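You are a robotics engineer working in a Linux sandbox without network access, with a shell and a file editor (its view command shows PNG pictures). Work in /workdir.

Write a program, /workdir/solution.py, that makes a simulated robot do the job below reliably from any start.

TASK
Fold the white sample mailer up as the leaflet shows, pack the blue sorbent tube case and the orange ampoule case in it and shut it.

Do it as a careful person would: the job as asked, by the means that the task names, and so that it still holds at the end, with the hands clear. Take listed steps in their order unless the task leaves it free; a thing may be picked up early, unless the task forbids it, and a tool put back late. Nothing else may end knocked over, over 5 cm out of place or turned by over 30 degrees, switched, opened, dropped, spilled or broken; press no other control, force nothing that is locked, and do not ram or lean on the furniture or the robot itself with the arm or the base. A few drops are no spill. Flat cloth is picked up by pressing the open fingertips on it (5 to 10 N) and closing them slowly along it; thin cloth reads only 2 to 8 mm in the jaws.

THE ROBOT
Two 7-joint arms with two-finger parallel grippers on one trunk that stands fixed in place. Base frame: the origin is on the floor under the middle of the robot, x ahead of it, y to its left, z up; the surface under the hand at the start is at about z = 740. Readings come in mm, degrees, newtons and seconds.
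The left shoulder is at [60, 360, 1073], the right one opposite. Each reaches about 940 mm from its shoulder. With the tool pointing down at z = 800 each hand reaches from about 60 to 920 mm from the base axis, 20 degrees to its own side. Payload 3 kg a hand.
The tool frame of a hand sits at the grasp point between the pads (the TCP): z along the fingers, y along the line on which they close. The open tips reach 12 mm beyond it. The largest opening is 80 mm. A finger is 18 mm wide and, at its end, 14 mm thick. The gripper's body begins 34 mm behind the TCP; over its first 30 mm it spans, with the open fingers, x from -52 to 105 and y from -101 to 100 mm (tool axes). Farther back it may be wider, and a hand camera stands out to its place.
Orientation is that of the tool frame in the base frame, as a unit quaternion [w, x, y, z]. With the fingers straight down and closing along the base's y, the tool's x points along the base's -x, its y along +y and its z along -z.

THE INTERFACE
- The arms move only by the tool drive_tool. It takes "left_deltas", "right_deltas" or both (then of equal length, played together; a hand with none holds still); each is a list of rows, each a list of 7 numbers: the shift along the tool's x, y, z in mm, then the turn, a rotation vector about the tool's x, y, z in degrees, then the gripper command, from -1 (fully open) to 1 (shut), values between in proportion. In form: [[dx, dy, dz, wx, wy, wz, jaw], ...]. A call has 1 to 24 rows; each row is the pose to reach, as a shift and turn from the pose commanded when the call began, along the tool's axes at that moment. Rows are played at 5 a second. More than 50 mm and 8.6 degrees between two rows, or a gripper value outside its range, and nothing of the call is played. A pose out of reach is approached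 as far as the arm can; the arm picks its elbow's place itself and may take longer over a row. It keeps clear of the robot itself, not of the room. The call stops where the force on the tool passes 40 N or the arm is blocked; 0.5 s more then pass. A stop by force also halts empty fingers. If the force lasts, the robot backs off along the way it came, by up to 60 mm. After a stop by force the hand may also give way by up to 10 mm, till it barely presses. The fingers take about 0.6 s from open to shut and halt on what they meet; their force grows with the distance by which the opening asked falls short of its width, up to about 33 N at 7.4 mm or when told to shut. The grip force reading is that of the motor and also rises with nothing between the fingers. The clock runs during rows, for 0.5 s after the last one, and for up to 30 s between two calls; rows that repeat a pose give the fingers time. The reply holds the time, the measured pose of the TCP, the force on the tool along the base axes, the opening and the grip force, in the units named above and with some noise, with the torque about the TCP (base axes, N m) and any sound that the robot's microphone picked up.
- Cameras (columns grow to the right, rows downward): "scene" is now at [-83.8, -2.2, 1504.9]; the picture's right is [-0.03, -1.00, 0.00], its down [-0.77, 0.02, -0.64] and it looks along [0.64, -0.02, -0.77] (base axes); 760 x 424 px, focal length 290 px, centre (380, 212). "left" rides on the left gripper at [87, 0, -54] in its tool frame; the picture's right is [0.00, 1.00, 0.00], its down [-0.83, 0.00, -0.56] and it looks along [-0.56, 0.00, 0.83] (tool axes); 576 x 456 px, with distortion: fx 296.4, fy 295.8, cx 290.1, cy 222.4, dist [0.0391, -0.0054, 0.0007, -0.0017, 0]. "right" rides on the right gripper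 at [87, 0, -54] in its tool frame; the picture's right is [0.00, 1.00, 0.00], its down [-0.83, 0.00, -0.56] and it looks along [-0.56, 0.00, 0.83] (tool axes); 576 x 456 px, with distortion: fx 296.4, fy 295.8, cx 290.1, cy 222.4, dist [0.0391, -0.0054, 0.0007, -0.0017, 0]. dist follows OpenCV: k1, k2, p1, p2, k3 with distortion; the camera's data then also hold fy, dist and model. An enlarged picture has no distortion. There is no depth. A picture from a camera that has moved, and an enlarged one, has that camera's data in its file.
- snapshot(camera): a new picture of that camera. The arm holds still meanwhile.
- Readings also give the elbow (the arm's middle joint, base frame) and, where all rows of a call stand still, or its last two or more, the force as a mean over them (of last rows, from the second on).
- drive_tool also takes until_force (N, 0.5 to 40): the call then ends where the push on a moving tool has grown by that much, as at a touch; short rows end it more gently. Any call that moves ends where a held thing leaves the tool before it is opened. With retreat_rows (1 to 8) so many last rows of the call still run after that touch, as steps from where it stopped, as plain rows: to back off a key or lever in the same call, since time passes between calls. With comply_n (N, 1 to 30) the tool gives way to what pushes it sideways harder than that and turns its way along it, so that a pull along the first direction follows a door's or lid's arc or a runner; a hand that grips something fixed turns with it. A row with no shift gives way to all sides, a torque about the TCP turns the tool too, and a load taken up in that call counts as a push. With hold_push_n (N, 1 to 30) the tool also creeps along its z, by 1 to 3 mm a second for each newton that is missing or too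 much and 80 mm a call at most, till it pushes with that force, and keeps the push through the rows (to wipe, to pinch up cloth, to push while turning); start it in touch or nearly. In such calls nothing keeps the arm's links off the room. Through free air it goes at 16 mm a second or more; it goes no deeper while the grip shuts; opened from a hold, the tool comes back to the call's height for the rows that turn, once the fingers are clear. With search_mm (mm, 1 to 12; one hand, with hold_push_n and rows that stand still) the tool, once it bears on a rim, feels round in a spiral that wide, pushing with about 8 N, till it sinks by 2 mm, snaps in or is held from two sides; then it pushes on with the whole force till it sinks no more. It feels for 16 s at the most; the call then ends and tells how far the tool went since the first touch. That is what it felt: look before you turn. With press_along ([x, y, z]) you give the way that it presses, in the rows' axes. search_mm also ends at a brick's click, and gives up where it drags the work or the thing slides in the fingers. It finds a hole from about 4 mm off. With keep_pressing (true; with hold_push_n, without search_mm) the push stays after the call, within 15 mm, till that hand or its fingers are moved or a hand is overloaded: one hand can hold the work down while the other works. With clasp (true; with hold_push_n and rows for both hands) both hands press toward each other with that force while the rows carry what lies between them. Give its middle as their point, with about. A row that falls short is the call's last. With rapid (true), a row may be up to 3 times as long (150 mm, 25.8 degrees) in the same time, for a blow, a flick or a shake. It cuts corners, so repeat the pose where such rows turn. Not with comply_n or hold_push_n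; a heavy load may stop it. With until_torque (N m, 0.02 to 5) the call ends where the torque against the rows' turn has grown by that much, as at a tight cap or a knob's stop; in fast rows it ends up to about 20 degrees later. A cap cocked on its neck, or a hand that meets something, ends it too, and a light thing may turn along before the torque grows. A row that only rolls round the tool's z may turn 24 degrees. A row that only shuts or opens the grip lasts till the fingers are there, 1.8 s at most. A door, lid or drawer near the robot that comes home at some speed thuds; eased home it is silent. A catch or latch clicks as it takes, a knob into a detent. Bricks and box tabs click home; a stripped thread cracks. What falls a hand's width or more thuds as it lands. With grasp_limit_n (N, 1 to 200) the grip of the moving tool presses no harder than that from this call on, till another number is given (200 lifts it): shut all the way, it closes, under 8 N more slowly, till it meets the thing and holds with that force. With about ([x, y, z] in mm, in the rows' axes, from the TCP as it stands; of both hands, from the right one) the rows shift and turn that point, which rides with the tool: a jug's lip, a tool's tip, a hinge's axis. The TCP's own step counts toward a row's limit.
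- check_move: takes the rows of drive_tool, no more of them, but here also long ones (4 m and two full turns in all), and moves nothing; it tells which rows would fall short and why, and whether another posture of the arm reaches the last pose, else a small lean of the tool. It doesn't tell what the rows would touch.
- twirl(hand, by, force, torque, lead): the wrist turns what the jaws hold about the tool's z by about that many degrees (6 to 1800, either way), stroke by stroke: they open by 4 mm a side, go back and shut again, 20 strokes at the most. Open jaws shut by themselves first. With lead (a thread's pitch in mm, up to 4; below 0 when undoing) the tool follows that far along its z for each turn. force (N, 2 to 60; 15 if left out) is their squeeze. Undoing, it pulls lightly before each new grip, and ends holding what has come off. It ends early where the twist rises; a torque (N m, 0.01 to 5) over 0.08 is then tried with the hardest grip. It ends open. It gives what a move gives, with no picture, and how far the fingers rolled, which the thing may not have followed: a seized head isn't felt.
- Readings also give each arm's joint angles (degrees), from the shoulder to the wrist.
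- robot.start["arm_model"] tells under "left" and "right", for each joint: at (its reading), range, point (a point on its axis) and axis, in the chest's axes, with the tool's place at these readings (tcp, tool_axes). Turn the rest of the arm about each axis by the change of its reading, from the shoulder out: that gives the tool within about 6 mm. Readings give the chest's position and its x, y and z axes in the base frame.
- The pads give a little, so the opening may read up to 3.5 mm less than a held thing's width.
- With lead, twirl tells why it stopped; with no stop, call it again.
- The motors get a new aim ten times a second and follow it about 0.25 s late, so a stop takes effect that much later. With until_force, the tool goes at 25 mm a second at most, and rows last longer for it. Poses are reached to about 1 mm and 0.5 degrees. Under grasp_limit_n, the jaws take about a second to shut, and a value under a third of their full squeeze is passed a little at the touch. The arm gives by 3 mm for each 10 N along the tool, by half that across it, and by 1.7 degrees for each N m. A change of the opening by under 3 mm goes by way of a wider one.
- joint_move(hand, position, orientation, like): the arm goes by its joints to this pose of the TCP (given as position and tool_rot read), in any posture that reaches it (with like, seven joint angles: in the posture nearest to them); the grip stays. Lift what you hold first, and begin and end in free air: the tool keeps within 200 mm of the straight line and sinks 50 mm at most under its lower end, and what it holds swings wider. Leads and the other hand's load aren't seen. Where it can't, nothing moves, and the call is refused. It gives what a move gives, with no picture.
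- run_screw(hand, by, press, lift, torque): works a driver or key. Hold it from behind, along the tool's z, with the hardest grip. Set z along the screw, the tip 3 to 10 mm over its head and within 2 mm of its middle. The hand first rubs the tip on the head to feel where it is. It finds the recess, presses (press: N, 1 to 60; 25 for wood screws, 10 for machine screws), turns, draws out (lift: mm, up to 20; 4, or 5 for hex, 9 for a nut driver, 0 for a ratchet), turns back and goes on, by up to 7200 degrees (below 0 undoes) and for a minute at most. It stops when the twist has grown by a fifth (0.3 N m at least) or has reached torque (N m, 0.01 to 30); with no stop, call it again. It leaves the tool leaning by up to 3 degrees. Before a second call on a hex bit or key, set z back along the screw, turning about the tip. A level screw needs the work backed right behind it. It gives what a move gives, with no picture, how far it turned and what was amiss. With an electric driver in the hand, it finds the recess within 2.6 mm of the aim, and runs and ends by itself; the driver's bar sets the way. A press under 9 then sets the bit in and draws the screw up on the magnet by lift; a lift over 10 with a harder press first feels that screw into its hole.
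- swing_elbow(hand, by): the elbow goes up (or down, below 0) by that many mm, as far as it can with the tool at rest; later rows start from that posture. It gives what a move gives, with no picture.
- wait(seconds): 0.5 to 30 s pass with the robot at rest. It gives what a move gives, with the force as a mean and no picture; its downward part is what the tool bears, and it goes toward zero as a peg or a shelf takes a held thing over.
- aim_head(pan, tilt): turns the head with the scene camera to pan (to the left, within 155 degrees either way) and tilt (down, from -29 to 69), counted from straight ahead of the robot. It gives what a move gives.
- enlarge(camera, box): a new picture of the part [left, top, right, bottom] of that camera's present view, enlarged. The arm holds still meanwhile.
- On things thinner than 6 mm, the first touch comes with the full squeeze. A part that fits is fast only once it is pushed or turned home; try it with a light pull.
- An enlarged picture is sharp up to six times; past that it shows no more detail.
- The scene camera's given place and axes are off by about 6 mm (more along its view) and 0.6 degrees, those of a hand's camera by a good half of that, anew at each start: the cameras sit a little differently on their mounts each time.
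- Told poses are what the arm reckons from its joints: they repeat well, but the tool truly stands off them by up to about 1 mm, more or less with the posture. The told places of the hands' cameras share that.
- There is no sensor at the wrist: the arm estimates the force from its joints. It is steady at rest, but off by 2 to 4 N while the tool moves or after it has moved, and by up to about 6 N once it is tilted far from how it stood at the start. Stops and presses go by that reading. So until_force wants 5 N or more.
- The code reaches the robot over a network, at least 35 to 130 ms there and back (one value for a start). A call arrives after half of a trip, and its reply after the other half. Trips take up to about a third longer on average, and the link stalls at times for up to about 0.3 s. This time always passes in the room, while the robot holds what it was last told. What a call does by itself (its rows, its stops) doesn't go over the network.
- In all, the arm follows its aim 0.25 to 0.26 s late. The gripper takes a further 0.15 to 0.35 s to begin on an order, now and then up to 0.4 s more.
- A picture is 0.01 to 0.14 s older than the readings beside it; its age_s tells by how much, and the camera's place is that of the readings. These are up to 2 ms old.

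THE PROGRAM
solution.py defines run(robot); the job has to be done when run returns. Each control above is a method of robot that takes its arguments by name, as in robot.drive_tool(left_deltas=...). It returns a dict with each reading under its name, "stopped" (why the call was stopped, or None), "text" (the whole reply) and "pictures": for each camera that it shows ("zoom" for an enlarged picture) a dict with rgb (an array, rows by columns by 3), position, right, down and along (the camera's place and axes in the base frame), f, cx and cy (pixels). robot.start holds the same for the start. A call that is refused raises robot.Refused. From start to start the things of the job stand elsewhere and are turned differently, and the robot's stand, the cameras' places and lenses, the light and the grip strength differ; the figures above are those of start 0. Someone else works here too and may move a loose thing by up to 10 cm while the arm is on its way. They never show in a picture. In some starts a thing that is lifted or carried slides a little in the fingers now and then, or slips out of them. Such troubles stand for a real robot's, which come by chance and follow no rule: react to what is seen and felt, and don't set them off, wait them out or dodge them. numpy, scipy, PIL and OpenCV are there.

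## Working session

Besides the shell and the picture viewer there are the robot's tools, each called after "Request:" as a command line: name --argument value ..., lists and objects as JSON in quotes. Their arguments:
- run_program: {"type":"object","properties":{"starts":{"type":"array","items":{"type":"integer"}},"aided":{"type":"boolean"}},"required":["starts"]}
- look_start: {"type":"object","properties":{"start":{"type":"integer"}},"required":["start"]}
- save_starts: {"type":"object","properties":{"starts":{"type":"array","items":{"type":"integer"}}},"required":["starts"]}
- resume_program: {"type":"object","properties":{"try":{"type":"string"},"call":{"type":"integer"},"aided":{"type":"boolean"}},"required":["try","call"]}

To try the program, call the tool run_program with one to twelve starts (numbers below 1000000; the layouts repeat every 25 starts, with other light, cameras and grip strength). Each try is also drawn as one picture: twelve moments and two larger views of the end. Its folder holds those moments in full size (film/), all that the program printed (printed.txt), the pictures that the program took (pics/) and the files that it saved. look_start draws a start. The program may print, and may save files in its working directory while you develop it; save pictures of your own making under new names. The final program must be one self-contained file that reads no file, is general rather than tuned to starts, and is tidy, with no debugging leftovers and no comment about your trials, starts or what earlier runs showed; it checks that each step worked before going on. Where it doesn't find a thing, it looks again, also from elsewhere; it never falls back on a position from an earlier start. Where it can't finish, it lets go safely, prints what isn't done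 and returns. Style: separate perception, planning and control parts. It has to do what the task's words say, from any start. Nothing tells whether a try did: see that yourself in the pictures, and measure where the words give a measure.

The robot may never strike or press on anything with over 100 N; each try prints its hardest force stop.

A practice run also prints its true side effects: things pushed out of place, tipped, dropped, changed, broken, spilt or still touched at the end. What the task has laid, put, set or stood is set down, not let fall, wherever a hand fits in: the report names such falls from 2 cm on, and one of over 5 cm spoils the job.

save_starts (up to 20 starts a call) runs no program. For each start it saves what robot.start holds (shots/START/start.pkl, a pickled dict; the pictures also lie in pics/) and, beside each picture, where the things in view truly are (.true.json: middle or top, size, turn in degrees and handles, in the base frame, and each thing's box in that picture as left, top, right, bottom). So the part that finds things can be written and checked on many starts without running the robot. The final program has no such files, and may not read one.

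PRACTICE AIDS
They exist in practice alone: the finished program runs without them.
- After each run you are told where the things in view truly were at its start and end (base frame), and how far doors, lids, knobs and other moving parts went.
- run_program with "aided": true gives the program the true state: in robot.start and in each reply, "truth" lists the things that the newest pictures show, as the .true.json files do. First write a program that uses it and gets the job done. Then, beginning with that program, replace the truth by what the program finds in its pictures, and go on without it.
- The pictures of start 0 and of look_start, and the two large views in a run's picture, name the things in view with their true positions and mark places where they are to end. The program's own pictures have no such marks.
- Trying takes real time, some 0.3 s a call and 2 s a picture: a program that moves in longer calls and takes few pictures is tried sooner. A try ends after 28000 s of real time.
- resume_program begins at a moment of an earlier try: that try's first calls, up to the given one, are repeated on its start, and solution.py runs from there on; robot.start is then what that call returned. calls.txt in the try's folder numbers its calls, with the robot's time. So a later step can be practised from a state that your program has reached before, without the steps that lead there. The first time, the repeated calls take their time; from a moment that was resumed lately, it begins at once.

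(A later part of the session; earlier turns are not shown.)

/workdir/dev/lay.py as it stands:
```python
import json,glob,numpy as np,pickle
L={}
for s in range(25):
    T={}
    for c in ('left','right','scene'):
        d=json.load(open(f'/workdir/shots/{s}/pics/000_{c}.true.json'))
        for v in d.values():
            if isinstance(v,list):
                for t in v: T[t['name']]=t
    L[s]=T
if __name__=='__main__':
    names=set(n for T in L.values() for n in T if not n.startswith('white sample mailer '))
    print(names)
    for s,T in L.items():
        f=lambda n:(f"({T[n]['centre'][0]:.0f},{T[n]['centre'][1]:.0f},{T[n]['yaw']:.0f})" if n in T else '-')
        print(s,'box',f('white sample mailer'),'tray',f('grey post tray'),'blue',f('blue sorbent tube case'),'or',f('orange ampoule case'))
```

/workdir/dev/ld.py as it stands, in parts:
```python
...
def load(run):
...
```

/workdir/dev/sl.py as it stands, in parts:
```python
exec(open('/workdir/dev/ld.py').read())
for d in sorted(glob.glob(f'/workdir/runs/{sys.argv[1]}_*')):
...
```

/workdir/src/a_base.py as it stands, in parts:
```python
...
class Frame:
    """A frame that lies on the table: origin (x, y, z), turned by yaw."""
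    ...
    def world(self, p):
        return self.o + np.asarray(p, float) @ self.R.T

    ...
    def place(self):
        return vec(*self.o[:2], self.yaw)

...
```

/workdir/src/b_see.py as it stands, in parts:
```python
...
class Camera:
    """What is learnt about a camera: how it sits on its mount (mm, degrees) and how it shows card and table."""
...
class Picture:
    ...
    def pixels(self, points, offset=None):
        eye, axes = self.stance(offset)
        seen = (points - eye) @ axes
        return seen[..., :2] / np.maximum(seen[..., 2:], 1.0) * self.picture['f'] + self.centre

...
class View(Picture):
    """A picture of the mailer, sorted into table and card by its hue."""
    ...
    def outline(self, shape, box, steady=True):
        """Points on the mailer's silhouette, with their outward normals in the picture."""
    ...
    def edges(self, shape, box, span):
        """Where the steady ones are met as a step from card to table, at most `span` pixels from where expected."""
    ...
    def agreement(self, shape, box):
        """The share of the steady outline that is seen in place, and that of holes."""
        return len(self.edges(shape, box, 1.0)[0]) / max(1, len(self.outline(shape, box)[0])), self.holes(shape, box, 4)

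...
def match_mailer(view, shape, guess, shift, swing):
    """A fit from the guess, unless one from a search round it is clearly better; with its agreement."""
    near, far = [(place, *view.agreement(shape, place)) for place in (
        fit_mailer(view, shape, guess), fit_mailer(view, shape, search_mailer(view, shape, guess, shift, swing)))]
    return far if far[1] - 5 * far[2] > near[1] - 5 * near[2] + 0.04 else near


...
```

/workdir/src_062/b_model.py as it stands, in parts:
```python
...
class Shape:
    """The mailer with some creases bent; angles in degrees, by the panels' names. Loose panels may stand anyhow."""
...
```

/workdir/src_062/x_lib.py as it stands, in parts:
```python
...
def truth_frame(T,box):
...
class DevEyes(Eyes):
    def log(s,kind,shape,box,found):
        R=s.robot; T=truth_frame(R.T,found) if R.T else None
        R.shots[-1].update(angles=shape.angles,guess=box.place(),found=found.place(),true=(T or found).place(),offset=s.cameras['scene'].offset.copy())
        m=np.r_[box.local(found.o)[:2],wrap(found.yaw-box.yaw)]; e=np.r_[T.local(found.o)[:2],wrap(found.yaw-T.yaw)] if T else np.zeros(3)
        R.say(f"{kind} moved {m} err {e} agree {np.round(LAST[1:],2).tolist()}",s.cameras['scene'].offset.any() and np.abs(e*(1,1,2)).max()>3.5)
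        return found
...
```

View /workdir/v.png

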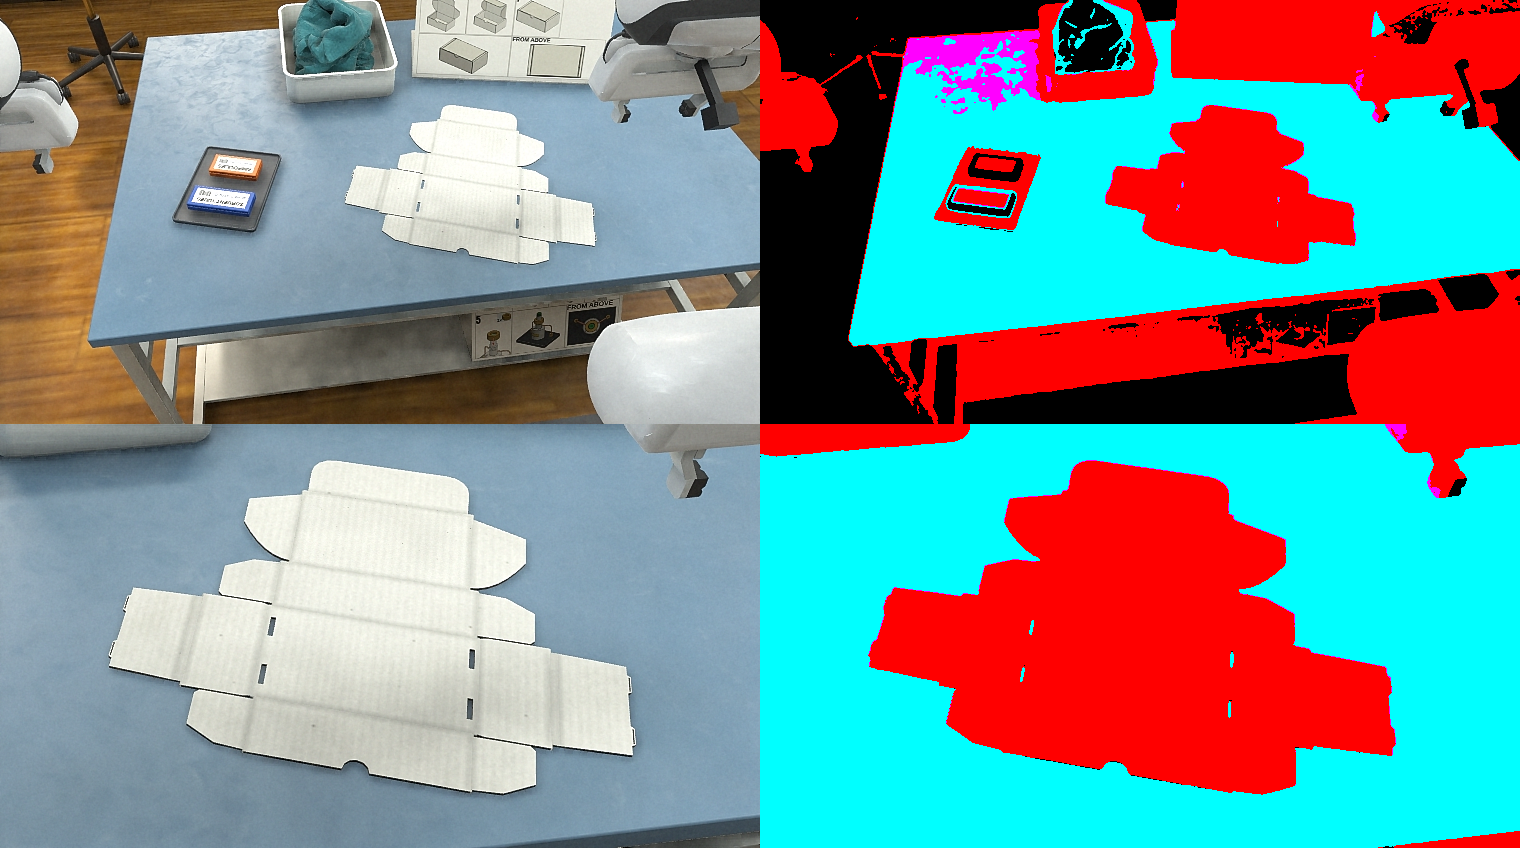

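```bash
cd /workdir && cat > dev/t5.py <<'E'
exec(open('/workdir/dev/ld.py').read())
d='/workdir/runs/062_start114/pics/'
D=pickle.load(open('/workdir/runs/062_start114/log.pkl','rb')); S=D['shots']
F=sorted(glob.glob(d+'*.png')); F=[f for f in F if not os.path.basename(f).startswith('000')]
C=Camera(); ims=[]
for s,f in list(zip(S,F))[1:3]:
    v=View(dict(s['pic'],rgb=np.array(Image.open(f).convert('RGB'))),C)
    T=truth_frame(s['truth'],Frame(0,0,0))
im=v.picture['rgb'].copy(); sh=Shape()
b,a,h=match_mailer(v,sh,T,36,6); print(b.place(),T.place(),a,h)
for B,col in ((T,(255,0,0)),(b,(0,160,0))):
    p,nn=v.outline(sh,B)
    for q in v.pixels(B.world(p)): cv2.circle(im,tuple(np.int32(q)),1,col,-1)
Image.fromarray(im).resize((1520,848)).save('/workdir/v.png')
# camera offset given truth
pl=b; off=np.zeros(6); spread=np.r_[6.0, 6.0, 14.0, [0.6] * 3]
for span in (8,6,4,2.5):
    p,n,m=v.edges(sh,pl,span)
    f=lambda o:np.r_[np.sum((v.pixels(T.world(p),o)-m)*n,1),o/spread]
    off=least_squares(f,off,loss='soft_l1').x; C.offset=off; pl=T; print(off,v.agreement(sh,T))
E
python3 dev/t5.py; python3 - <<'E'
import pickle,glob,numpy as np
np.set_printoptions(precision=1,suppress=True,linewidth=200)
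O=[]
for f in sorted(glob.glob('/workdir/runs/0[56]*/log.pkl')):
    D=pickle.load(open(f,'rb')); o=[s['offset'] for s in D['shots'] if 'offset' in s]
    if o and o[-1].any(): O.append((f.split('/')[-2].split('_')[1],o[-1]))
O=dict(O); A=np.array(list(O.values())); print(len(A),A.mean(0),A.std(0),A.min(0),A.max(0))
E
```

```text
[ 542.4 -300.  -110.6] [ 552.  -309.3 -110.2] 0.5182926829268293 0.3780487804878049
[ 4.9  2.2 -6.5  0.6  0.1 -0.4] (0.9634146341463414, np.float64(0.009146341463414634))
[ 5.2  2.4 -6.1  0.6  0.1 -0.4] (0.9787878787878788, np.float64(0.00909090909090909))
[ 5.1  2.4 -6.1  0.6  0.1 -0.4] (0.9787878787878788, np.float64(0.00909090909090909))
[ 5.1  2.3 -6.2  0.6  0.1 -0.4] (0.9787878787878788, np.float64(0.00909090909090909))
48 [0.1 2.  3.9 0.  0.  0.1] [3.6 4.  5.3 0.3 0.3 0.3] [-6.9 -6.4 -6.9 -0.7 -0.6 -0.4] [ 9.  12.1 16.1  0.5  0.9  1. ]
```

View /workdir/v.png

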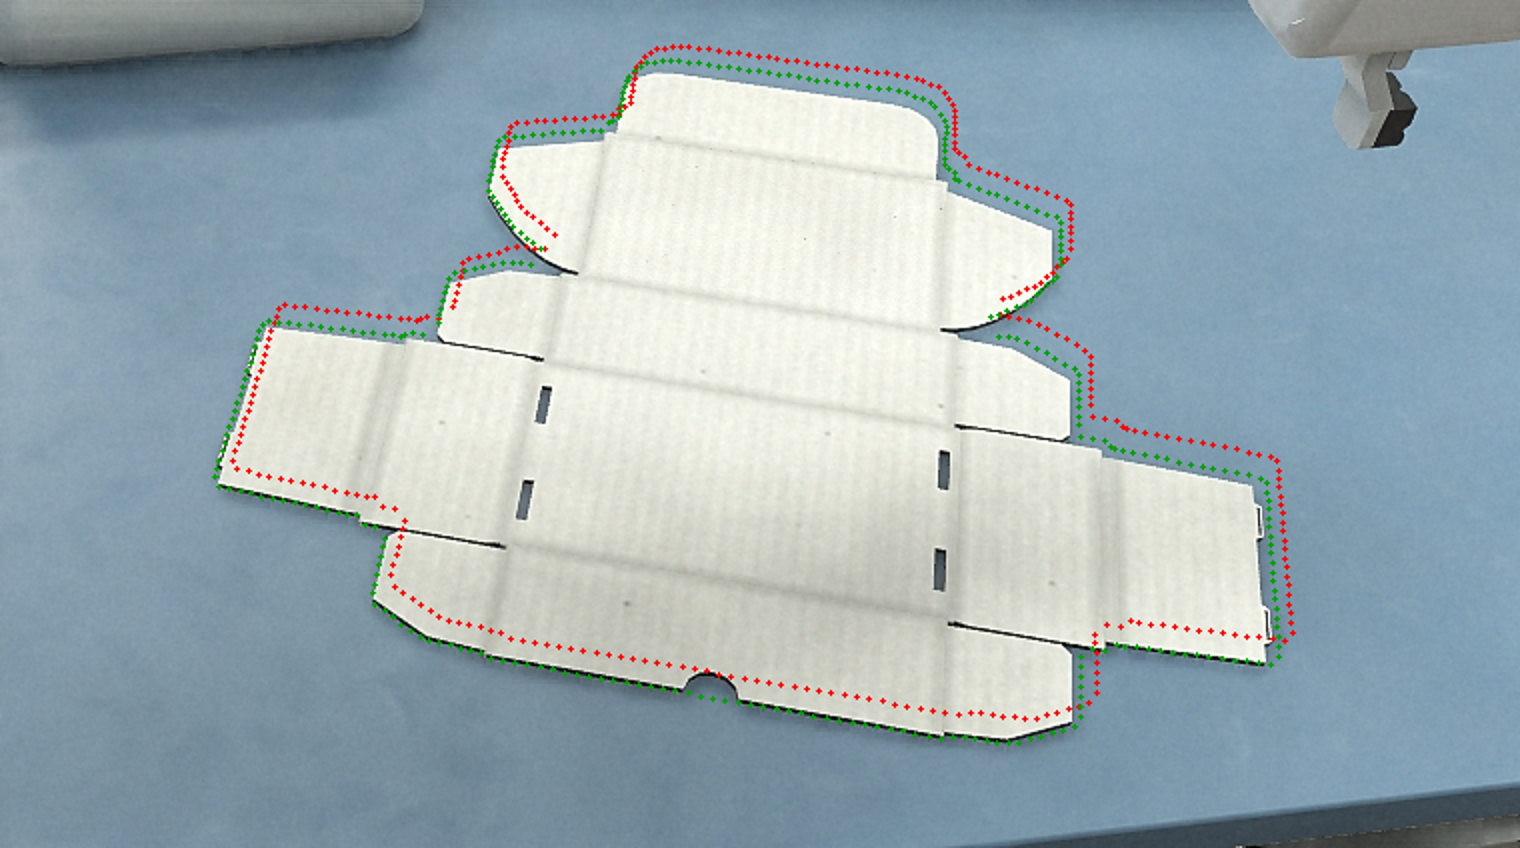

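```bash
cd /workdir && cat dev/lg.py; python3 dev/lg.py 062_start108 20 48 q; ls dev; cat dev/one.py | head -40
```

```text
import sys,glob,pickle,numpy as np
np.set_printoptions(precision=1,suppress=True,linewidth=200)
exec(open('/workdir/src/a_base.py').read())
d=glob.glob(f'/workdir/runs/{sys.argv[1]}*')[0]; D=pickle.load(open(d+'/log.pkl','rb')); a,b=int(sys.argv[2]),int(sys.argv[3])
for r in D['log']:
    if a<=r['n']<=b:
        S=[s for s in D['shots'] if s['n']<r['n'] and 'true' in s]; B=Frame(*S[-1]['true']) if S else Frame(0,0,0)
        t=''
        for h in HANDS:
            w,x,y,z=r[h+'_tool_rot']; R=Rotation.from_quat([x,y,z,w]).as_matrix(); p=np.array(r[h+'_position'])
            if p[2]<1030: t+=f" {h[0]}{B.local(p+12*R[:,2])} F{np.array(r[h+'_force'])@B.R} g{r[h+'_finger_gap']:.1f}"+(f" q{np.round(r[h+'_joint angles']).astype(int)}" if len(sys.argv)>4 else '')
        print(r['n'],f"{r['t']:.0f}",t,'STOP' if r['stopped'] else '')
24 39  r[-81.    1.2  65.6] F[-1.9 -1.3  0.2] g42.8 q[ 24  29  21 123 -47  66 -22] 
26 41  r[-79.7   1.   18. ] F[-1.6 -1.2  2.1] g42.8 q[ 25  35  19 121 -50  63 -18] 
27 44  r[-80.8   1.6   6.5] F[-3.3 -4.7  8.7] g42.8 q[ 26  37  18 120 -51  63 -18] 
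28 46  r[-81.    1.6   6.8] F[-2.2 -3.   1.6] g51.7 q[ 25  37  19 120 -51  63 -18] 
29 49  r[ -8.  106.    6.6] F[-5.7 -3.3  2.9] g51.7 q[ 16  53  13  86 -22  82  -7] 
30 52  r[ -7.4 106.6   6.6] F[-2.5 -1.9  2.5] g48.3 q[ 16  53  13  86 -22  82  -7] 
31 53  r[ -7.4 105.4  17.7] F[-2.4  0.4  0.2] g42.5 q[ 16  51  13  87 -21  83  -7] 
32 58  
35 64  r[ 14.3  39.8 190. ] F[ 2.  -0.6  0.8] g42.5 q[  16    0   -2  139    0   40 -159] 
36 67  r[-94.    0.9  66.1] F[2.1 1.3 1.1] g42.5 q[ -15   37   28  141  -18  -27 -203] 
38 70  r[-94.    1.1  17.8] F[1.9 1.3 1.9] g42.5 q[  -7   44   19  136  -22  -32 -199] 
39 72  r[-94.    1.1   6.6] F[1.5 2.1 8.3] g42.2 q[ -11   48   24  136  -16  -33 -207] 
40 74  r[-93.8   1.1   6.8] F[1.2 1.5 0.3] g51.7 q[ -11   47   24  136  -16  -32 -207] 
41 76  r[-113.9   32.8    6.7] F[ 2.6 -0.6 -0.3] g51.7 q[  -6   48   24  132   -1  -33 -207] 
42 77  r[-118.5   41.6    6.7] F[ 4.4 -1.4 -0.5] g51.7 q[  -5   48   24  130    4  -33 -209] 
43 78  r[-118.5   41.6    6.7] F[ 5.  -0.6 -0.6] g51.7 q[  -5   48   24  130    4  -33 -209] 
44 80  r[-100.3   36.5   30.7] F[-0.1  0.4 -1.2] g51.7 q[  -5   43   22  136    0  -33 -203] 
45 86  r[ 81.7  84.2 274.2] F[ 1.2 -1.6  1.2] g54.1 q[-119   22  125  139  -21   56  -81] 
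46 89  
47 94  
48 96  
arm.py
bm.py
c1.py
c2.py
c3.py
c4.py
c5.py
ca.py
ck.py
cl.py
dry.py
dry2.py
dry_from.py
e1.py
ears.py
ed.py
ev.py
fl.py
geo.py
gl.py
lay.py
ld.py
lg.py
lib.py
map0.pkl
map1.pkl
map2.pkl
map3.pkl
map4.pkl
map5.pkl
mapst.py
meet.pkl
meet.py
meet2.py
one.py
opt1.py
opt2.py
p1.py
pe.py
pl.py
res.pkl
rs.py
sh.py
showmap.py
sing.py
sl.py
sm.py
t0.py
t1.py
t2.py
t3.py
t5.py
tm.py
top.py
tops.py
# one.py STEP x y yaw : dry run of a step at a station, printing joints per call
import sys; sys.path.insert(0,'/workdir/dev')
import dry,geo
from pl import *
class F2(dry.Fake):
    loud=False
    def joint_move(s,hand,position,orientation,like):
        s.q[hand]=geo.ARM[hand].ik(np.array(position),DOWN,like)[0]; return s.reply()
    def drive_tool(s,**kw):
        r=super().drive_tool(**kw)
        if s.loud and s.B is not None: print(s.calls,*[f"{h[0]}{s.B.local(s.P[h][0]+12*s.P[h][1][:,2])} q{np.round(s.q[h]).astype(int)}" for h in s.q if h+'_deltas' in kw])
        return r
class H2(Hands):
    def lag(s,h): return np.full(3,np.nan)
    def expect(s,*a): pass
    def expect_click(s,*a): pass
    def _note(s,r): s.reply=r; s.clicks+=1
STEPS=list_steps()
def one(k,place,loud=False):
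    r=F2(); H=H2(r); H.rest(); r.worst={}; r.B=Frame(*place); r.loud=loud
    STEPS[k].act(H,r.B,lambda:None); return r
if __name__=='__main__':
    r=one(int(sys.argv[1]),list(map(float,sys.argv[2:5])),True); print(r.worst)
```

```bash
cd /workdir && python3 - <<'E'
import pickle,numpy as np
np.set_printoptions(precision=1,suppress=True,linewidth=200)
D=pickle.load(open('runs/062_start107/log.pkl','rb'))
last=None
for s in D['shots']:
    T=s['truth']; t=[v for k,v in T.items() if 'tray' in k]
    if t:
        c=np.r_[t[0]['centre'],t[0]['yaw']]
        if last is None or np.abs(c-last).max()>0.5: print(s['n'],s['tag'],c,[ (k,np.round(v['centre'],1)) for k,v in T.items() if 'case' in k]); last=c
E
python3 dev/lg.py 062_start107 356 414
```

```text
382 blue case [ 812.  106.  744. -101.] [('blue sorbent tube case', array([829., 106., 752.])), ('orange ampoule case', array([747., 121., 752.]))]
406 orange case [721.  49. 744. -93.] [('blue sorbent tube case', array([ 607., -177.,  751.])), ('orange ampoule case', array([607.,  24., 784.]))]
429 lid [724.  57. 744. -97.] [('blue sorbent tube case', array([ 604., -100.,  751.])), ('orange ampoule case', array([ 601., -100.,  767.]))]
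359 753  l[-284.8  179.6   52.5] F[-1.1 -1.3 -0.6] g0.0 
360 755  l[-284.9  178.7   26.7] F[-0.2 -0.2 -0.3] g0.0 
361 756  l[-285.1  179.3   21.8] F[-1.6 -1.8  3.8] g0.0 
362 758  l[-292.5  155.    21.9] F[1.  0.2 4.6] g0.0 
363 759  l[-293.7  153.6   47.8] F[-0.  -0.8 -1.7] g0.0 
364 763  
370 768  l[-268.9  260.5   53.2] F[-0.7 -1.4  1.1] g0.0 
371 769  l[-268.9  260.3   27.9] F[-0.1 -2.1  1.1] g0.0 
372 771  l[-268.8  261.4   23.7] F[-0.5 -3.5  5.5] g0.0 
373 773  l[-276.9  236.5   23.7] F[ 1.2 -0.4  5.4] g0.0 
374 774  l[-278.   235.1   49.9] F[-0.1 -1.4 -0.7] g0.0 
375 778  
381 783  l[-279.8  228.5   80.2] F[-0.5 -0.1 -0.6] g80.0 
383 785  l[-280.6  228.5   34.7] F[-0.1 -2.  -0.2] g65.9 
384 786  l[-281.3  228.     9.9] F[ 2.3 -1.5 -1.1] g65.9 
385 788  l[-281.5  228.1    9.9] F[ 2.1 -1.6 -1.5] g46.0 
386 789  l[-281.7  227.7   38.9] F[ 0.8 -1.2 -2.5] g46.0 
387 792  l[-199.9    4.8   41.9] F[ 0.4 -1.1 -1.1] g46.0 
389 794  l[ 0.1  4.2 51.6] F[-0.6 -2.1 -2.4] g46.0 
390 796  l[ 0.1  4.8 22.8] F[ 0.5 -1.6 -1.4] g46.0 
391 798  l[-0.2  4.7 22.5] F[ 0.5 -1.6 -0.8] g54.0 
392 800  l[-0.3  4.8 92.6] F[-0.9 -0.9 -3.3] g54.0 
393 804  
399 810  l[-295.8  146.9   76.4] F[-1.   1.1 -0.5] g80.0 
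401 811  l[-296.8  146.2   32.4] F[-0.9 -1.9  0.2] g64.0 
402 813  l[-297.3  145.8    7. ] F[-0.2 -1.   0.4] g64.0 
403 819  l[-297.5  145.7    7. ] F[-0.6 -1.5  0.8] g46.2 
404 820  l[-297.8  146.    36.4] F[-1.9 -0.7 -3.6] g46.2 
405 822  l[-200.3    5.4   42.4] F[-0.4 -0.3 -1.6] g44.1 
407 825  l[ 0.2  4.2 52. ] F[-0.5 -1.3 -0.6] g44.1 
408 826  l[ 0.5  4.5 30.4] F[-0.8 -1.6  4.1] g44.1 
409 829  l[ 0.5  4.6 30.5] F[ 0.2 -1.1 -0.4] g52.1 
410 830  l[ 0.1  4.1 96.5] F[ 1.9 -2.  -1.9] g52.1 
411 835  
412 836  
413 838  
```

```bash
cd /workdir && python3 - <<'E'
import pickle,glob,numpy as np
np.set_printoptions(precision=1,suppress=True,linewidth=200)
for f in sorted(glob.glob('/workdir/runs/0[56]*/log.pkl')):
    D=pickle.load(open(f,'rb')); out=[]; L=D['log']
    for i,r in enumerate(L[1:-1],1):
        if 'case' in r['tag'] and r['left_position'][2]<775 and 38<r['left_finger_gap']<52 and L[i-1]['left_finger_gap']>58 and r['left_grip_force']>10:
            out.append(f"{r['tag'][0]} {r['left_finger_gap']:.1f}/{L[i+1]['left_finger_gap']:.1f}/{L[i+2]['left_finger_gap']:.1f} z{r['left_position'][2]-752:.0f} dt{r['t']-L[i-1]['t']:.1f}")
    if out: print(f.split('/')[-2],*out,sep=' | ')
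E
cat dev/sl.py; python3 dev/sl.py 062
```

```text
051_start50 | b 45.5/45.5/45.5 z10 dt1.8 | o 43.2/43.2/43.2 z10 dt1.9
051_start51 | b 45.6/45.6/45.6 z10 dt1.6 | o 43.3/43.3/43.3 z9 dt1.9
051_start52 | b 46.1/46.1/46.1 z10 dt1.9 | o 43.3/43.3/43.3 z10 dt2.0 | o 45.4/45.4/45.4 z15 dt2.0
051_start54 | b 45.4/45.4/45.4 z10 dt1.7 | o 43.0/43.0/43.0 z10 dt1.7
051_start55 | b 45.4/45.4/45.4 z10 dt1.8 | o 43.1/43.1/43.1 z10 dt2.2
053_start57 | b 46.4/46.4/46.4 z14 dt1.7 | o 43.2/43.2/43.2 z9 dt1.7
054_start56 | b 45.4/45.4/45.4 z10 dt1.9 | o 43.2/43.2/43.2 z10 dt1.8
054_start59 | b 45.2/45.2/45.2 z9 dt1.8 | o 43.0/43.0/43.0 z9 dt1.8
054_start62 | b 45.4/45.4/45.4 z9 dt1.9 | o 43.1/43.1/43.1 z10 dt1.9
054_start64 | b 45.4/45.4/45.4 z10 dt1.9 | o 43.1/43.1/43.1 z10 dt1.8
054_start66 | b 45.4/45.4/45.4 z9 dt1.8 | o 43.2/43.2/43.2 z9 dt2.1
054_start67 | b 45.3/45.3/45.3 z10 dt1.8 | o 43.0/43.0/43.0 z10 dt1.9
054_start69 | b 45.4/45.4/45.4 z10 dt1.8 | o 43.2/43.2/43.2 z10 dt1.9
054_start70 | b 45.6/45.6/45.6 z9 dt1.8 | o 43.2/43.2/43.2 z10 dt1.7
054_start71 | b 45.6/45.6/45.6 z10 dt1.8 | o 43.2/43.2/43.2 z10 dt2.3
054_start72 | b 45.6/45.6/45.6 z10 dt1.8 | o 43.2/43.2/43.2 z10 dt1.8
054_start83 | b 45.4/45.4/45.4 z10 dt1.8 | o 42.9/42.9/42.9 z10 dt2.0
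058_start111 | b 45.8/45.8/45.8 z7 dt1.8 | o 43.4/43.4/43.4 z7 dt1.8
058_start77 | b 46.2/46.2/46.2 z10 dt1.7 | o 43.3/43.3/43.3 z7 dt1.8
058_start78 | b 45.4/45.4/45.4 z8 dt1.8 | o 43.3/43.3/43.3 z7 dt1.8
058_start86 | b 45.6/45.6/45.6 z8 dt1.7 | o 43.4/43.4/43.4 z7 dt2.0
058_start88 | b 45.8/45.8/45.8 z8 dt1.9 | o 43.4/43.4/43.4 z7 dt1.8
058_start90 | b 45.5/45.5/45.8 z8 dt2.1 | o 43.6/43.6/43.6 z7 dt2.0
058_start91 | b 45.7/45.7/45.7 z7 dt1.8 | o 43.5/43.5/43.5 z6 dt1.8
058_start93 | b 45.5/45.5/45.5 z7 dt1.8 | o 43.2/43.2/43.2 z7 dt1.9
058_start98 | b 45.6/45.6/45.6 z7 dt1.8 | o 43.3/43.3/43.3 z7 dt1.8
058_start99 | b 45.6/45.6/45.6 z7 dt1.8 | o 43.2/43.2/43.2 z7 dt1.7
060_start82 | b 45.5/45.5/45.5 z7 dt1.9 | o 43.2/43.2/43.2 z8 dt2.0
062_start100 | b 45.5/45.5/45.5 z8 dt1.7 | o 43.0/43.0/43.0 z7 dt1.7
062_start101 | b 45.5/45.5/45.5 z7 dt1.9 | o 43.5/43.5/43.5 z7 dt1.7
062_start102 | b 45.6/45.6/0.0 z7 dt1.8 | b 45.6/45.6/45.6 z7 dt1.8 | o 46.0/43.6/43.6 z7 dt6.2
062_start104 | b 45.5/45.5/45.5 z7 dt1.8 | o 43.4/43.4/43.4 z7 dt1.7
062_start105 | b 45.5/45.5/45.5 z8 dt1.8 | o 43.3/43.3/43.3 z7 dt1.8
062_start106 | b 45.6/45.6/45.6 z7 dt1.8 | o 43.2/43.2/43.2 z7 dt1.7
062_start107 | b 46.0/46.0/46.0 z10 dt2.0 | o 46.2/46.2/44.1 z7 dt6.2
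062_start109 | b 45.6/45.6/45.6 z7 dt1.8 | o 43.3/43.3/43.0 z7 dt1.7
062_start110 | b 45.4/45.4/45.4 z8 dt1.8 | o 43.1/43.1/43.1 z7 dt1.8
062_start112 | b 45.6/45.6/45.6 z8 dt1.8 | o 43.2/43.2/43.2 z7 dt1.8
exec(open('/workdir/dev/ld.py').read())
for d in sorted(glob.glob(f'/workdir/runs/{sys.argv[1]}_*')):
    D=pickle.load(open(d+'/log.pkl','rb')); t=d[-11:]
    for s in D['shots']:
        r=s['reply']
        if s['tag'].endswith('case') and r and 35<r['left_finger_gap']<48 and r['left_position'][2]<860:
            for k,c in s['truth'].items():
                if k.startswith(s['tag'].split()[0]):
                    w,x,y,z=r['left_tool_rot']; R=Rotation.from_quat([x,y,z,w]).as_matrix(); q=(np.array(c['centre'])-r['left_position'])@R
                    t+=f" | {k[:4]} {q} size{c.get('size')} {({a:b for a,b in c.items() if a in('tilt','roll','pitch')})}"
    print(t)
62_start100 | blue [1.6 0.2 7.8] size[112.0, 46.0, 16.0] {'tilt': 7} | oran [ 1.3 -0.5  7.1] size[90.0, 44.0, 16.0] {'tilt': 7}
62_start101 | blue [ 1.  -0.2  7.4] size[112.0, 46.0, 16.0] {'tilt': 7} | oran [1.1 0.4 7.5] size[90.0, 44.0, 16.0] {'tilt': 7}
62_start102 | blue [ 1.3 -0.   4.3] size[112.0, 46.0, 16.0] {'tilt': 7} | oran [1.6 0.2 9.4] size[90.0, 44.0, 16.0] {'tilt': 13}
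62_start104 | blue [ 1.1 -1.   6.7] size[112.0, 46.0, 16.0] {'tilt': 7} | oran [-0.1 -0.5  6.4] size[90.0, 44.0, 16.0] {'tilt': 7}
62_start105 | blue [ 2.1 -0.2  7.3] size[112.0, 46.0, 16.0] {'tilt': 7} | oran [ 2.9 -0.4  7.1] size[90.0, 44.0, 16.0] {'tilt': 7}
62_start106 | blue [ -5.9 300.5 115.8] size[112.0, 46.0, 16.0] {'tilt': 0} | blue [1.6 0.3 6.6] size[112.0, 46.0, 16.0] {'tilt': 7} | oran [-0.8 -0.3  6.8] size[90.0, 44.0, 16.0] {'tilt': 7}
62_start107 | blue [0.5 0.1 9.9] size[112.0, 46.0, 16.0] {'tilt': 1} | oran [ 1.1  0.4 10.4] size[90.0, 44.0, 16.0] {'tilt': 15}
62_start108
62_start109 | blue [ 0.3 -0.1  6.5] size[112.0, 46.0, 16.0] {'tilt': 7} | oran [-0.1  0.2  9. ] size[90.0, 44.0, 16.0] {'tilt': 7}
62_start110 | blue [0.2 1.2 7.3] size[112.0, 46.0, 16.0] {'tilt': 7} | oran [-0.3  1.3  6.7] size[90.0, 44.0, 16.0] {'tilt': 7}
62_start112 | blue [-2.5 -0.4  7.4] size[112.0, 46.0, 16.0] {'tilt': 7} | oran [-1.7 -0.   7.3] size[90.0, 44.0, 16.0] {'tilt': 7}
62_start114
```

View /workdir/runs/062_start107/film.png

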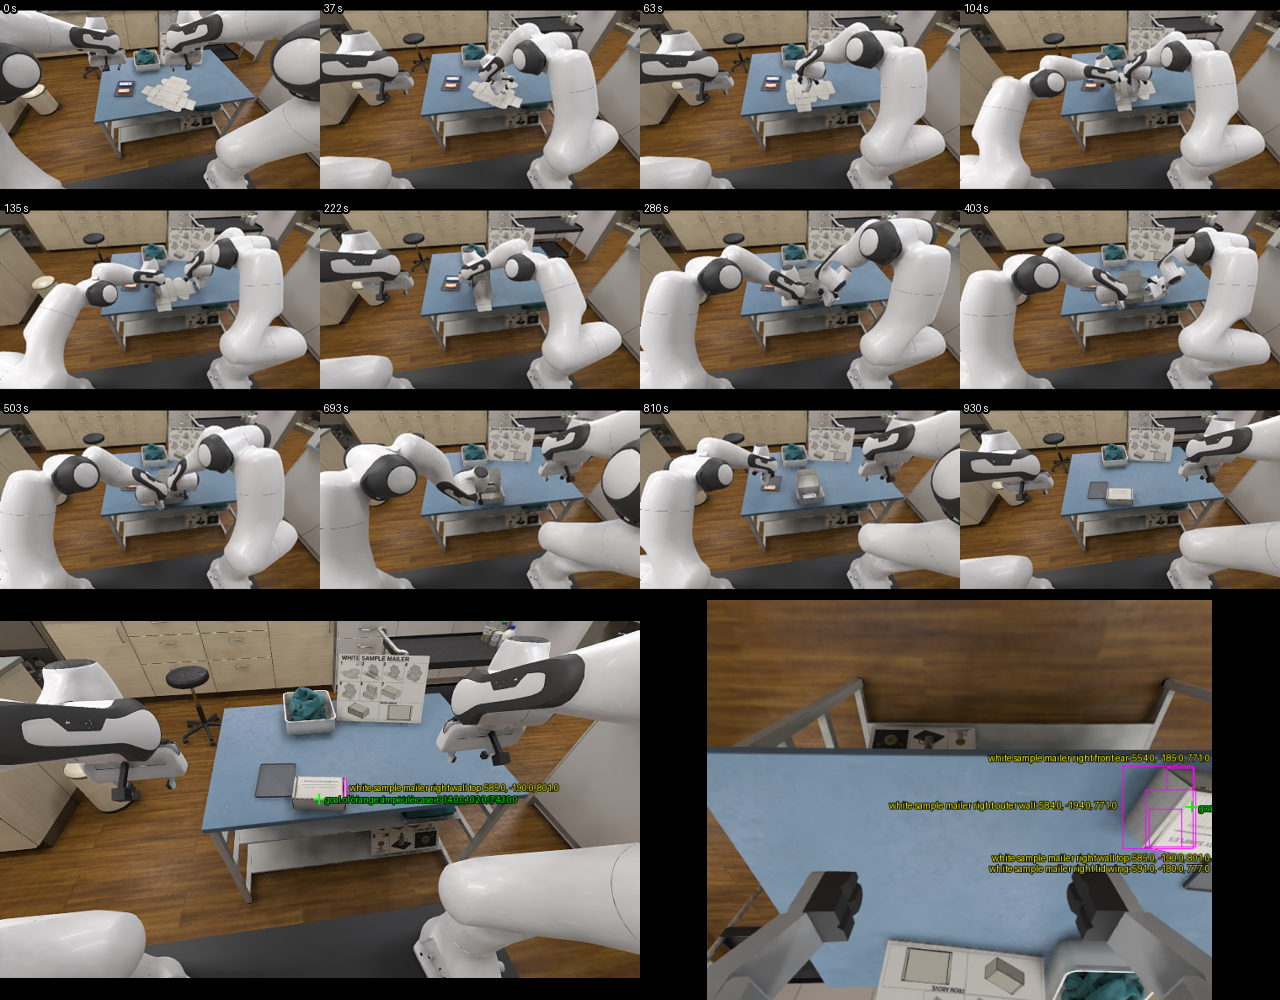

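```bash
cd /workdir && cat dev/pl.py dev/dry.py; cat dev/geo.py | head -80; grep -l check_move runs/*/calls.txt | head; grep -h -A3 check_move runs/*/printed.txt | head -20
```

```text
import sys,pickle,glob,time,json
exec(''.join(open(f'/workdir/src/{n}.py').read() for n in('a_base','b_model','b_see','b_table','c_hands','d_moves','e_plan','f_steps')))
from PIL import Image
from lay import L
np.set_printoptions(precision=1,suppress=True,linewidth=200)
def fake_bench(s):
    T=L[s]; v=View(pickle.load(open(f"/workdir/shots/{s}/start.pkl","rb"))["pictures"]["scene"],Camera())
    F=lambda t:Frame(*t['centre'][:2],t['yaw']); box=F(T['white sample mailer']); cases=[F(T[n]) for n in('blue sorbent tube case','orange ampoule case')]
    b=Bench(); b.update(v,Shape(),box,cases)
    tray=Frame(*((cases[0].o+cases[1].o)/2)[:2],cases[0].yaw); q=np.abs(tray.local(b.spots))
    edge=b.spots[b.top[:,160].argmax(),0,0]
    b.things=((q[...,0]<78)&(q[...,1]<98))|((b.spots[...,0]>edge+555)&(b.spots[...,1]<10)); b.measure(cases)
    return b,box,cases,edge
def plan(s,P=None,show=False):
    b,box,cases,edge=fake_bench(s); P.bench=b; P.costs=None; out=f'{s} edge {edge:.0f} {box.place().round()}'; track=[]
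    for k,st in enumerate(P.steps):
        for _ in range(4):
            goal,worse=P.station(k,box)
            if worse<=st.shift_cost: break
            g,end=P.first_leg(st,box,goal)
            way=np.array([box.toward(end,t).place() for t in np.linspace(0,1,12)])
            out+=f' |{k}{g.hand[0]}>{tuple(int(v) for v in end.place())} c{Demand(st.before).cost(b,way[1:]).max():.0f} s{strain(g.hand,[g.pose(ORIGIN),g.pose(ORIGIN,150)],way).max():.0f}'
            track.append((k,g,box,end)); box=end
        c=P.demands[k].cost(b,box.place()[None])[0]; track.append((k,None,box,box))
        if c>1:
            D=P.demands[k]; p=box.place()[None]
            out+=f' [{k}:{c:.0f} '+' '.join(f'{n}{b.room(m,pts,p)[0]:.0f}' for n,m,pts,lim in(('tr','tray',D.low,12),('ta','tall',D.high,22),('e','edge',D.borne,8),('o','edge',D.flat,-80)) if b.room(m,pts,p)[0]<lim)+''.join(f' {h[0]}{strain(h,q,p)[0]:.0f}' for h,q in D.poses.items() if strain(h,q,p)[0]>.7)+']'
    return out,track,cases
if __name__=='__main__':
    t=time.time(); P=Planner(list_steps(),None); print(time.time()-t)
    for s in (list(map(int,sys.argv[1:])) or range(25)):
        print(plan(s,P)[0].replace(', ',','))
    print(time.time()-t)
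import sys; sys.path.insert(0,'/workdir/dev')
import geo, numpy as np
from scipy.spatial.transform import Rotation as Rot
class Fake:
    class Refused(Exception): pass
    def __init__(s,start=None,verbose=True):
        S=start or geo.S0; s.q={h:np.array(S[h+'_joint angles'],float) for h in('left','right')}
        s.P={h:(np.array(S[h+'_position'],float),geo.q2R(S[h+'_tool_rot']),80.) for h in s.q}
        s.B=None; s.t=0; s.calls=0; s.row=0; s.start=s.reply(); s.worst={}; s.ang=None; s.skip=(); s.obst=[]
    def reply(s):
        r={'t':s.t,'stopped':None,'text':''}
        for h,(p,R,g) in s.P.items():
            r.update({h+'_position':list(p),h+'_tool_rot':geo.R2q(R),h+'_finger_gap':max(g,9. if s.B is not None and abs(s.B.local(p)[0])>80 else 2.),h+'_force':[0,0,0],h+'_joint angles':list(s.q[h])})
        return r
    def rec(s,k,v,info=''):
        if k not in s.worst or v<s.worst[k][0]: s.worst[k]=(v,f'{info} #{s.calls}.{s.row}')
    def wait(s,seconds): s.t+=seconds; return s.reply()
    def drive_tool(s,**kw):
        D={h:kw[h+'_deltas'] for h in s.q if h+'_deltas' in kw}; P0=dict(s.P); n=len(next(iter(D.values()))); assert n<=24
        s.calls+=1
        for i in range(n):
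            s.row=i
            for h,d in D.items():
                d=np.array(d[i]); p0,R0,_=P0[h]; p=p0+R0@d[:3]; R=R0@Rot.from_rotvec(d[3:6],degrees=True).as_matrix()
                assert np.linalg.norm(p-s.P[h][0])<=50.01 and np.degrees(Rot.from_matrix(s.P[h][1].T@R).magnitude())<=8.61,'row too long'
                s.P[h]=(p,R,40*(1-d[6])); a=geo.ARM[h]
                q,e,_=a.ik(p,R,s.q[h],it=9)
                if e>1: q,e,_=a.ik(p,R,q,it=30)
                s.q[h]=q; m=np.minimum(q-a.lim[:,0],a.lim[:,1]-q); m[3]=min(m[3],q[3]-24)
                s.rec(h[0]+':joint',m.min() if e<1 else -e,f'q{m.argmin()+1} {np.round(q).astype(int)}')
            s.check(D)
        s.t+=n*.2+.7; return s.reply()
    def check(s,D):
        near=np.linalg.norm(s.P['left'][0]-s.P['right'][0])<330
        o=geo.check(s.P if near else {h:s.P[h] for h in D},s.B,None,s.q if near else None)
        if not near:
            S={h:geo.arm_spheres(geo.ARM[h],q) for h,q in s.q.items()}; a,b=S['left'],S['right']
            o['arms']=((np.linalg.norm(a[:,None,:3]-b[None,:,:3],axis=2)-a[:,3:]-b[:,3]).min(),'')
        for k,v in o.items(): s.rec(k,v[0],v[1])
        if s.ang is not None:
            for h in D:
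                if s.P[h][0][2]>1005: continue
                S=geo.arm_spheres(geo.ARM[h],s.q[h])
                for n,(Rr,t) in geo.panels(s.ang).items():
                    if n in('T','L','lw','rw'): s.rec(h[0]+':armcard',(np.linalg.norm(((geo.PP[n][::4]@Rr.T+t)@s.B.R.T+s.B.o)[:,None]-S[None,:,:3],axis=2)-S[:,3]).min(),n)
                    if n in s.skip: continue
                    d,k,_=geo.sdf((geo.PP[n]@Rr.T+t)@s.B.R.T+s.B.o,*s.P[h],'upper'); s.rec(h[0]+':card',d-1.4,k+'-'+n)
    def flush(s,tag):
        lim={'joint':12,'table':5,'armtable':15,'card':4,'hands':15,'arms':20,'armcard':15}
        t=' '.join(f'{k}={v[0]:.0f}({v[1]})' for k,v in s.worst.items() if v[0]<lim[k.split(':')[-1]])
        if t: print(f'{tag} #{s.calls} t={s.t:.0f}',t)
        s.worst={}
def load():
    G={}; exec(open('/workdir/solution.py').read(),G)
    class Dry(G['Hands']):
        known={}
        def see(s,box): return box
        def note(s,tag,box,look=False,cam=None): s.robot.flush(tag)
    G['Dev']=Dry; G['Spy']=lambda r:r; return G
if __name__=='__main__':
    G=load(); r=Fake(); G['job'](G['Dev'](r)); r.flush('end'); print(r.t)
import sys,warnings; sys.path.insert(0,'/workdir/dev'); warnings.simplefilter('ignore')
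from arm import *
from PIL import Image,ImageDraw
def mirror(o,su=1,sv=1): return [(u*su,v*sv) for u,v in o]
def rect(u0,u1,v0,v1): return [(u0,v0),(u1,v0),(u1,v1),(u0,v1)]
EAR=[(90,110.5),(115,109),(139.5,95),(139.5,61),(135.5,57),(90,57)]
PAN={'base':(None,(0,0),(1,0),rect(-93.2,93.2,-54,54)),
 'F':('base',(0,-54),(0,-1),rect(-90,90,-112.5,-54)),'B':('base',(0,54),(0,1),rect(-90,90,54,113)),
 'L':('B',(0,113),(0,1),rect(-82.3,82.3,113,217.7)),'T':('L',(0,217.7),(0,1),[(-77.5,217.7),(77.5,217.7),(77.5,250),(71,263),(56,269.5),(-56,269.5),(-71,263),(-77.5,250)])}
for s,n in((-1,'l'),(1,'r')):
    PAN[n+'fe']=('F',(90*s,0),(s,0),mirror(EAR,s,-1)); PAN[n+'be']=('B',(90*s,0),(s,0),mirror(EAR,s))
    PAN[n+'o']=('base',(93.2*s,0),(s,0),mirror(rect(93.2,152.3,-55.5,55.5),s)); PAN[n+'t']=(n+'o',(152.3*s,0),(s,0),mirror(rect(152.3,159.2,-51.7,51.7),s))
    PAN[n+'i']=(n+'t',(159.2*s,0),(s,0),mirror([(159.2,-51.7),(216,-48.5),(219,-39),(219,39),(216,48.5),(159.2,51.7)],s))
    PAN[n+'w']=('L',(82.3*s,0),(s,0),mirror([(82.3,115),(100,122),(118,137),(132,159),(132,193),(82.3,210)],s))
def panels(ang):
    T={}
    for n,(par,h,d,o) in PAN.items():
        R,t=T[par] if par else (np.eye(3),np.zeros(3))
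        r=rot(np.cross(A(*d,0),Z),ang.get(n,0)); h=A(*h,1.4); T[n]=(R@r,t+R@(h-r@h))
    return T
def grid_in(o,d=5):
    o=np.array(o,np.float32); u,v=np.meshgrid(np.arange(o[:,0].min(),o[:,0].max(),d),np.arange(o[:,1].min(),o[:,1].max(),d))
    P=[p for p in np.c_[u.ravel(),v.ravel()] if cv2.pointPolygonTest(o,(float(p[0]),float(p[1])),False)>0]
    for a,b in zip(o,np.roll(o,-1,0)): P+=list(np.linspace(a,b,int(np.linalg.norm(b-a)/3)+2))
    P=np.array(P); return np.c_[P,np.full(len(P),1.4)]
PP={n:grid_in(v[3]) for n,v in PAN.items()}
def hand_boxes(g):
    B={'body':(-20,20,-102,102,46,112),'top':(-32,32,-45,45,85,125),'block':(-52,-20,-17,17,56,95),'cam':(76,112,-14,14,61,94),'stalk':(20,85,-7,7,80,112),'l7':(-44,44,-44,44,115,170),'knob':(-22,22,-100,100,112,160)}
    for s,n in((1,'+'),(-1,'-')):
        for k,(w,x,h0,h1) in enumerate(((14,8.9,0,14),(19,9.5,14,26),(26,10.5,26,46))):
            y=sorted((s*g/2,s*(g/2+w))); B[f'f{n}{k}']=(-x,x,*y,h0,h1)
    return {n:(A(b[0]+b[1],b[2]+b[3],24-b[4]-b[5])/2,A(b[1]-b[0],b[3]-b[2],b[5]-b[4])/2) for n,b in B.items()}
def sdf(P,p,R,g,fingers=True):
    Q=(P-p)@R; best=(1e9,None,0)
    for n,(c,e) in hand_boxes(g).items():
        if n[0]=='f' and (not fingers or (fingers=='upper' and n[2]!='2')): continue
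        if n=='l7': q=np.c_[np.hypot(Q[:,0],Q[:,1])-44,np.abs(Q[:,2]-c[2])-e[2]]
        else: q=np.abs(Q-c)-e
        d=np.linalg.norm(np.maximum(q,0),axis=1)+np.minimum(q.max(1),0); i=d.argmin()
        if d[i]<best[0]: best=(d[i],n,i)
    return best
_hp={}
def hand_pts(g):
    g=round(g/4)*4
    if g not in _hp:
        P=[];N=[]
        for n,(c,e) in hand_boxes(g).items():
            if n=='l7': q=np.array([(44*cosd(a),44*sind(a),z) for a in range(0,360,15) for z in(-e[2],0,e[2])])
            else:
                q=np.stack(np.meshgrid(*[np.linspace(-x,x,max(2,int(x/5)+1)) for x in e]),-1).reshape(-1,3); q=q[(np.abs(np.abs(q)-e)<1e-6).sum(1)>=2]
            P.append(c+q); N+=[n]*len(q)
        _hp[g]=np.vstack(P),N
    return _hp[g]
def arm_spheres(a,q):
    t,R,P,Ax=a.fk(q); z=R[:,2]; j7=t-z*207; S=[]
    for k in np.linspace(-10,40,3): S.append((*(j7-z*k),46))
    for k in np.linspace(0,1,4): S.append((*(j7+(P[5]-j7)*k),50))
    sg=1 if a.h=='left' else -1
    for k in (-20,30,80): S.append((*(P[5]+BULGE*sg*Ax[5]*k),50))
    for k in np.linspace(.25,1,6): S.append((*(P[5]+(P[3]-P[5])*k+BULGE*sg*Ax[5]*60*max(0,1-k*1.6)),58))
    return np.array(S)
BULGE=-1
def check(poses,B,ang=None,qs=None,fingers='upper'):
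    """poses: {hand:(p,R,gap)} world. returns dict of clearances"""
    out={}
    W={h:(hand_pts(g)[0]@R.T+p,hand_pts(g)[1]) for h,(p,R,g) in poses.items()}
    for h,(p,R,g) in poses.items():
        P,N=W[h]; m=np.array([n[0]!='f' for n in N]); i=np.where(m,P[:,2],1e9).argmin(); out[h[0]+':table']=(P[i,2]-740,N[i])
        if ang is not None:
            best=(1e9,)
            for n,(Rr,t) in panels(ang).items():
                d,k,_=sdf((PP[n]@Rr.T+t)@B.R.T+B.o,p,R,g,fingers)
                if d-1.4<best[0]: best=(d-1.4,k+'-'+n)
            out[h[0]+':card']=best
    if len(poses)==2:
        d1,n1,i1=sdf(W['left'][0],*poses['right']); d2,n2,i2=sdf(W['right'][0],*poses['left'])
        out['hands']=min((d1,W['left'][1][i1]+'/'+n1),(d2,n2+'/'+W['right'][1][i2]))
    if qs:
        S={h:arm_spheres(ARM[h],q) for h,q in qs.items()}
        for h in S: out[h[0]+':armtable']=((S[h][:,2]-S[h][:,3]).min()-740,'')
```

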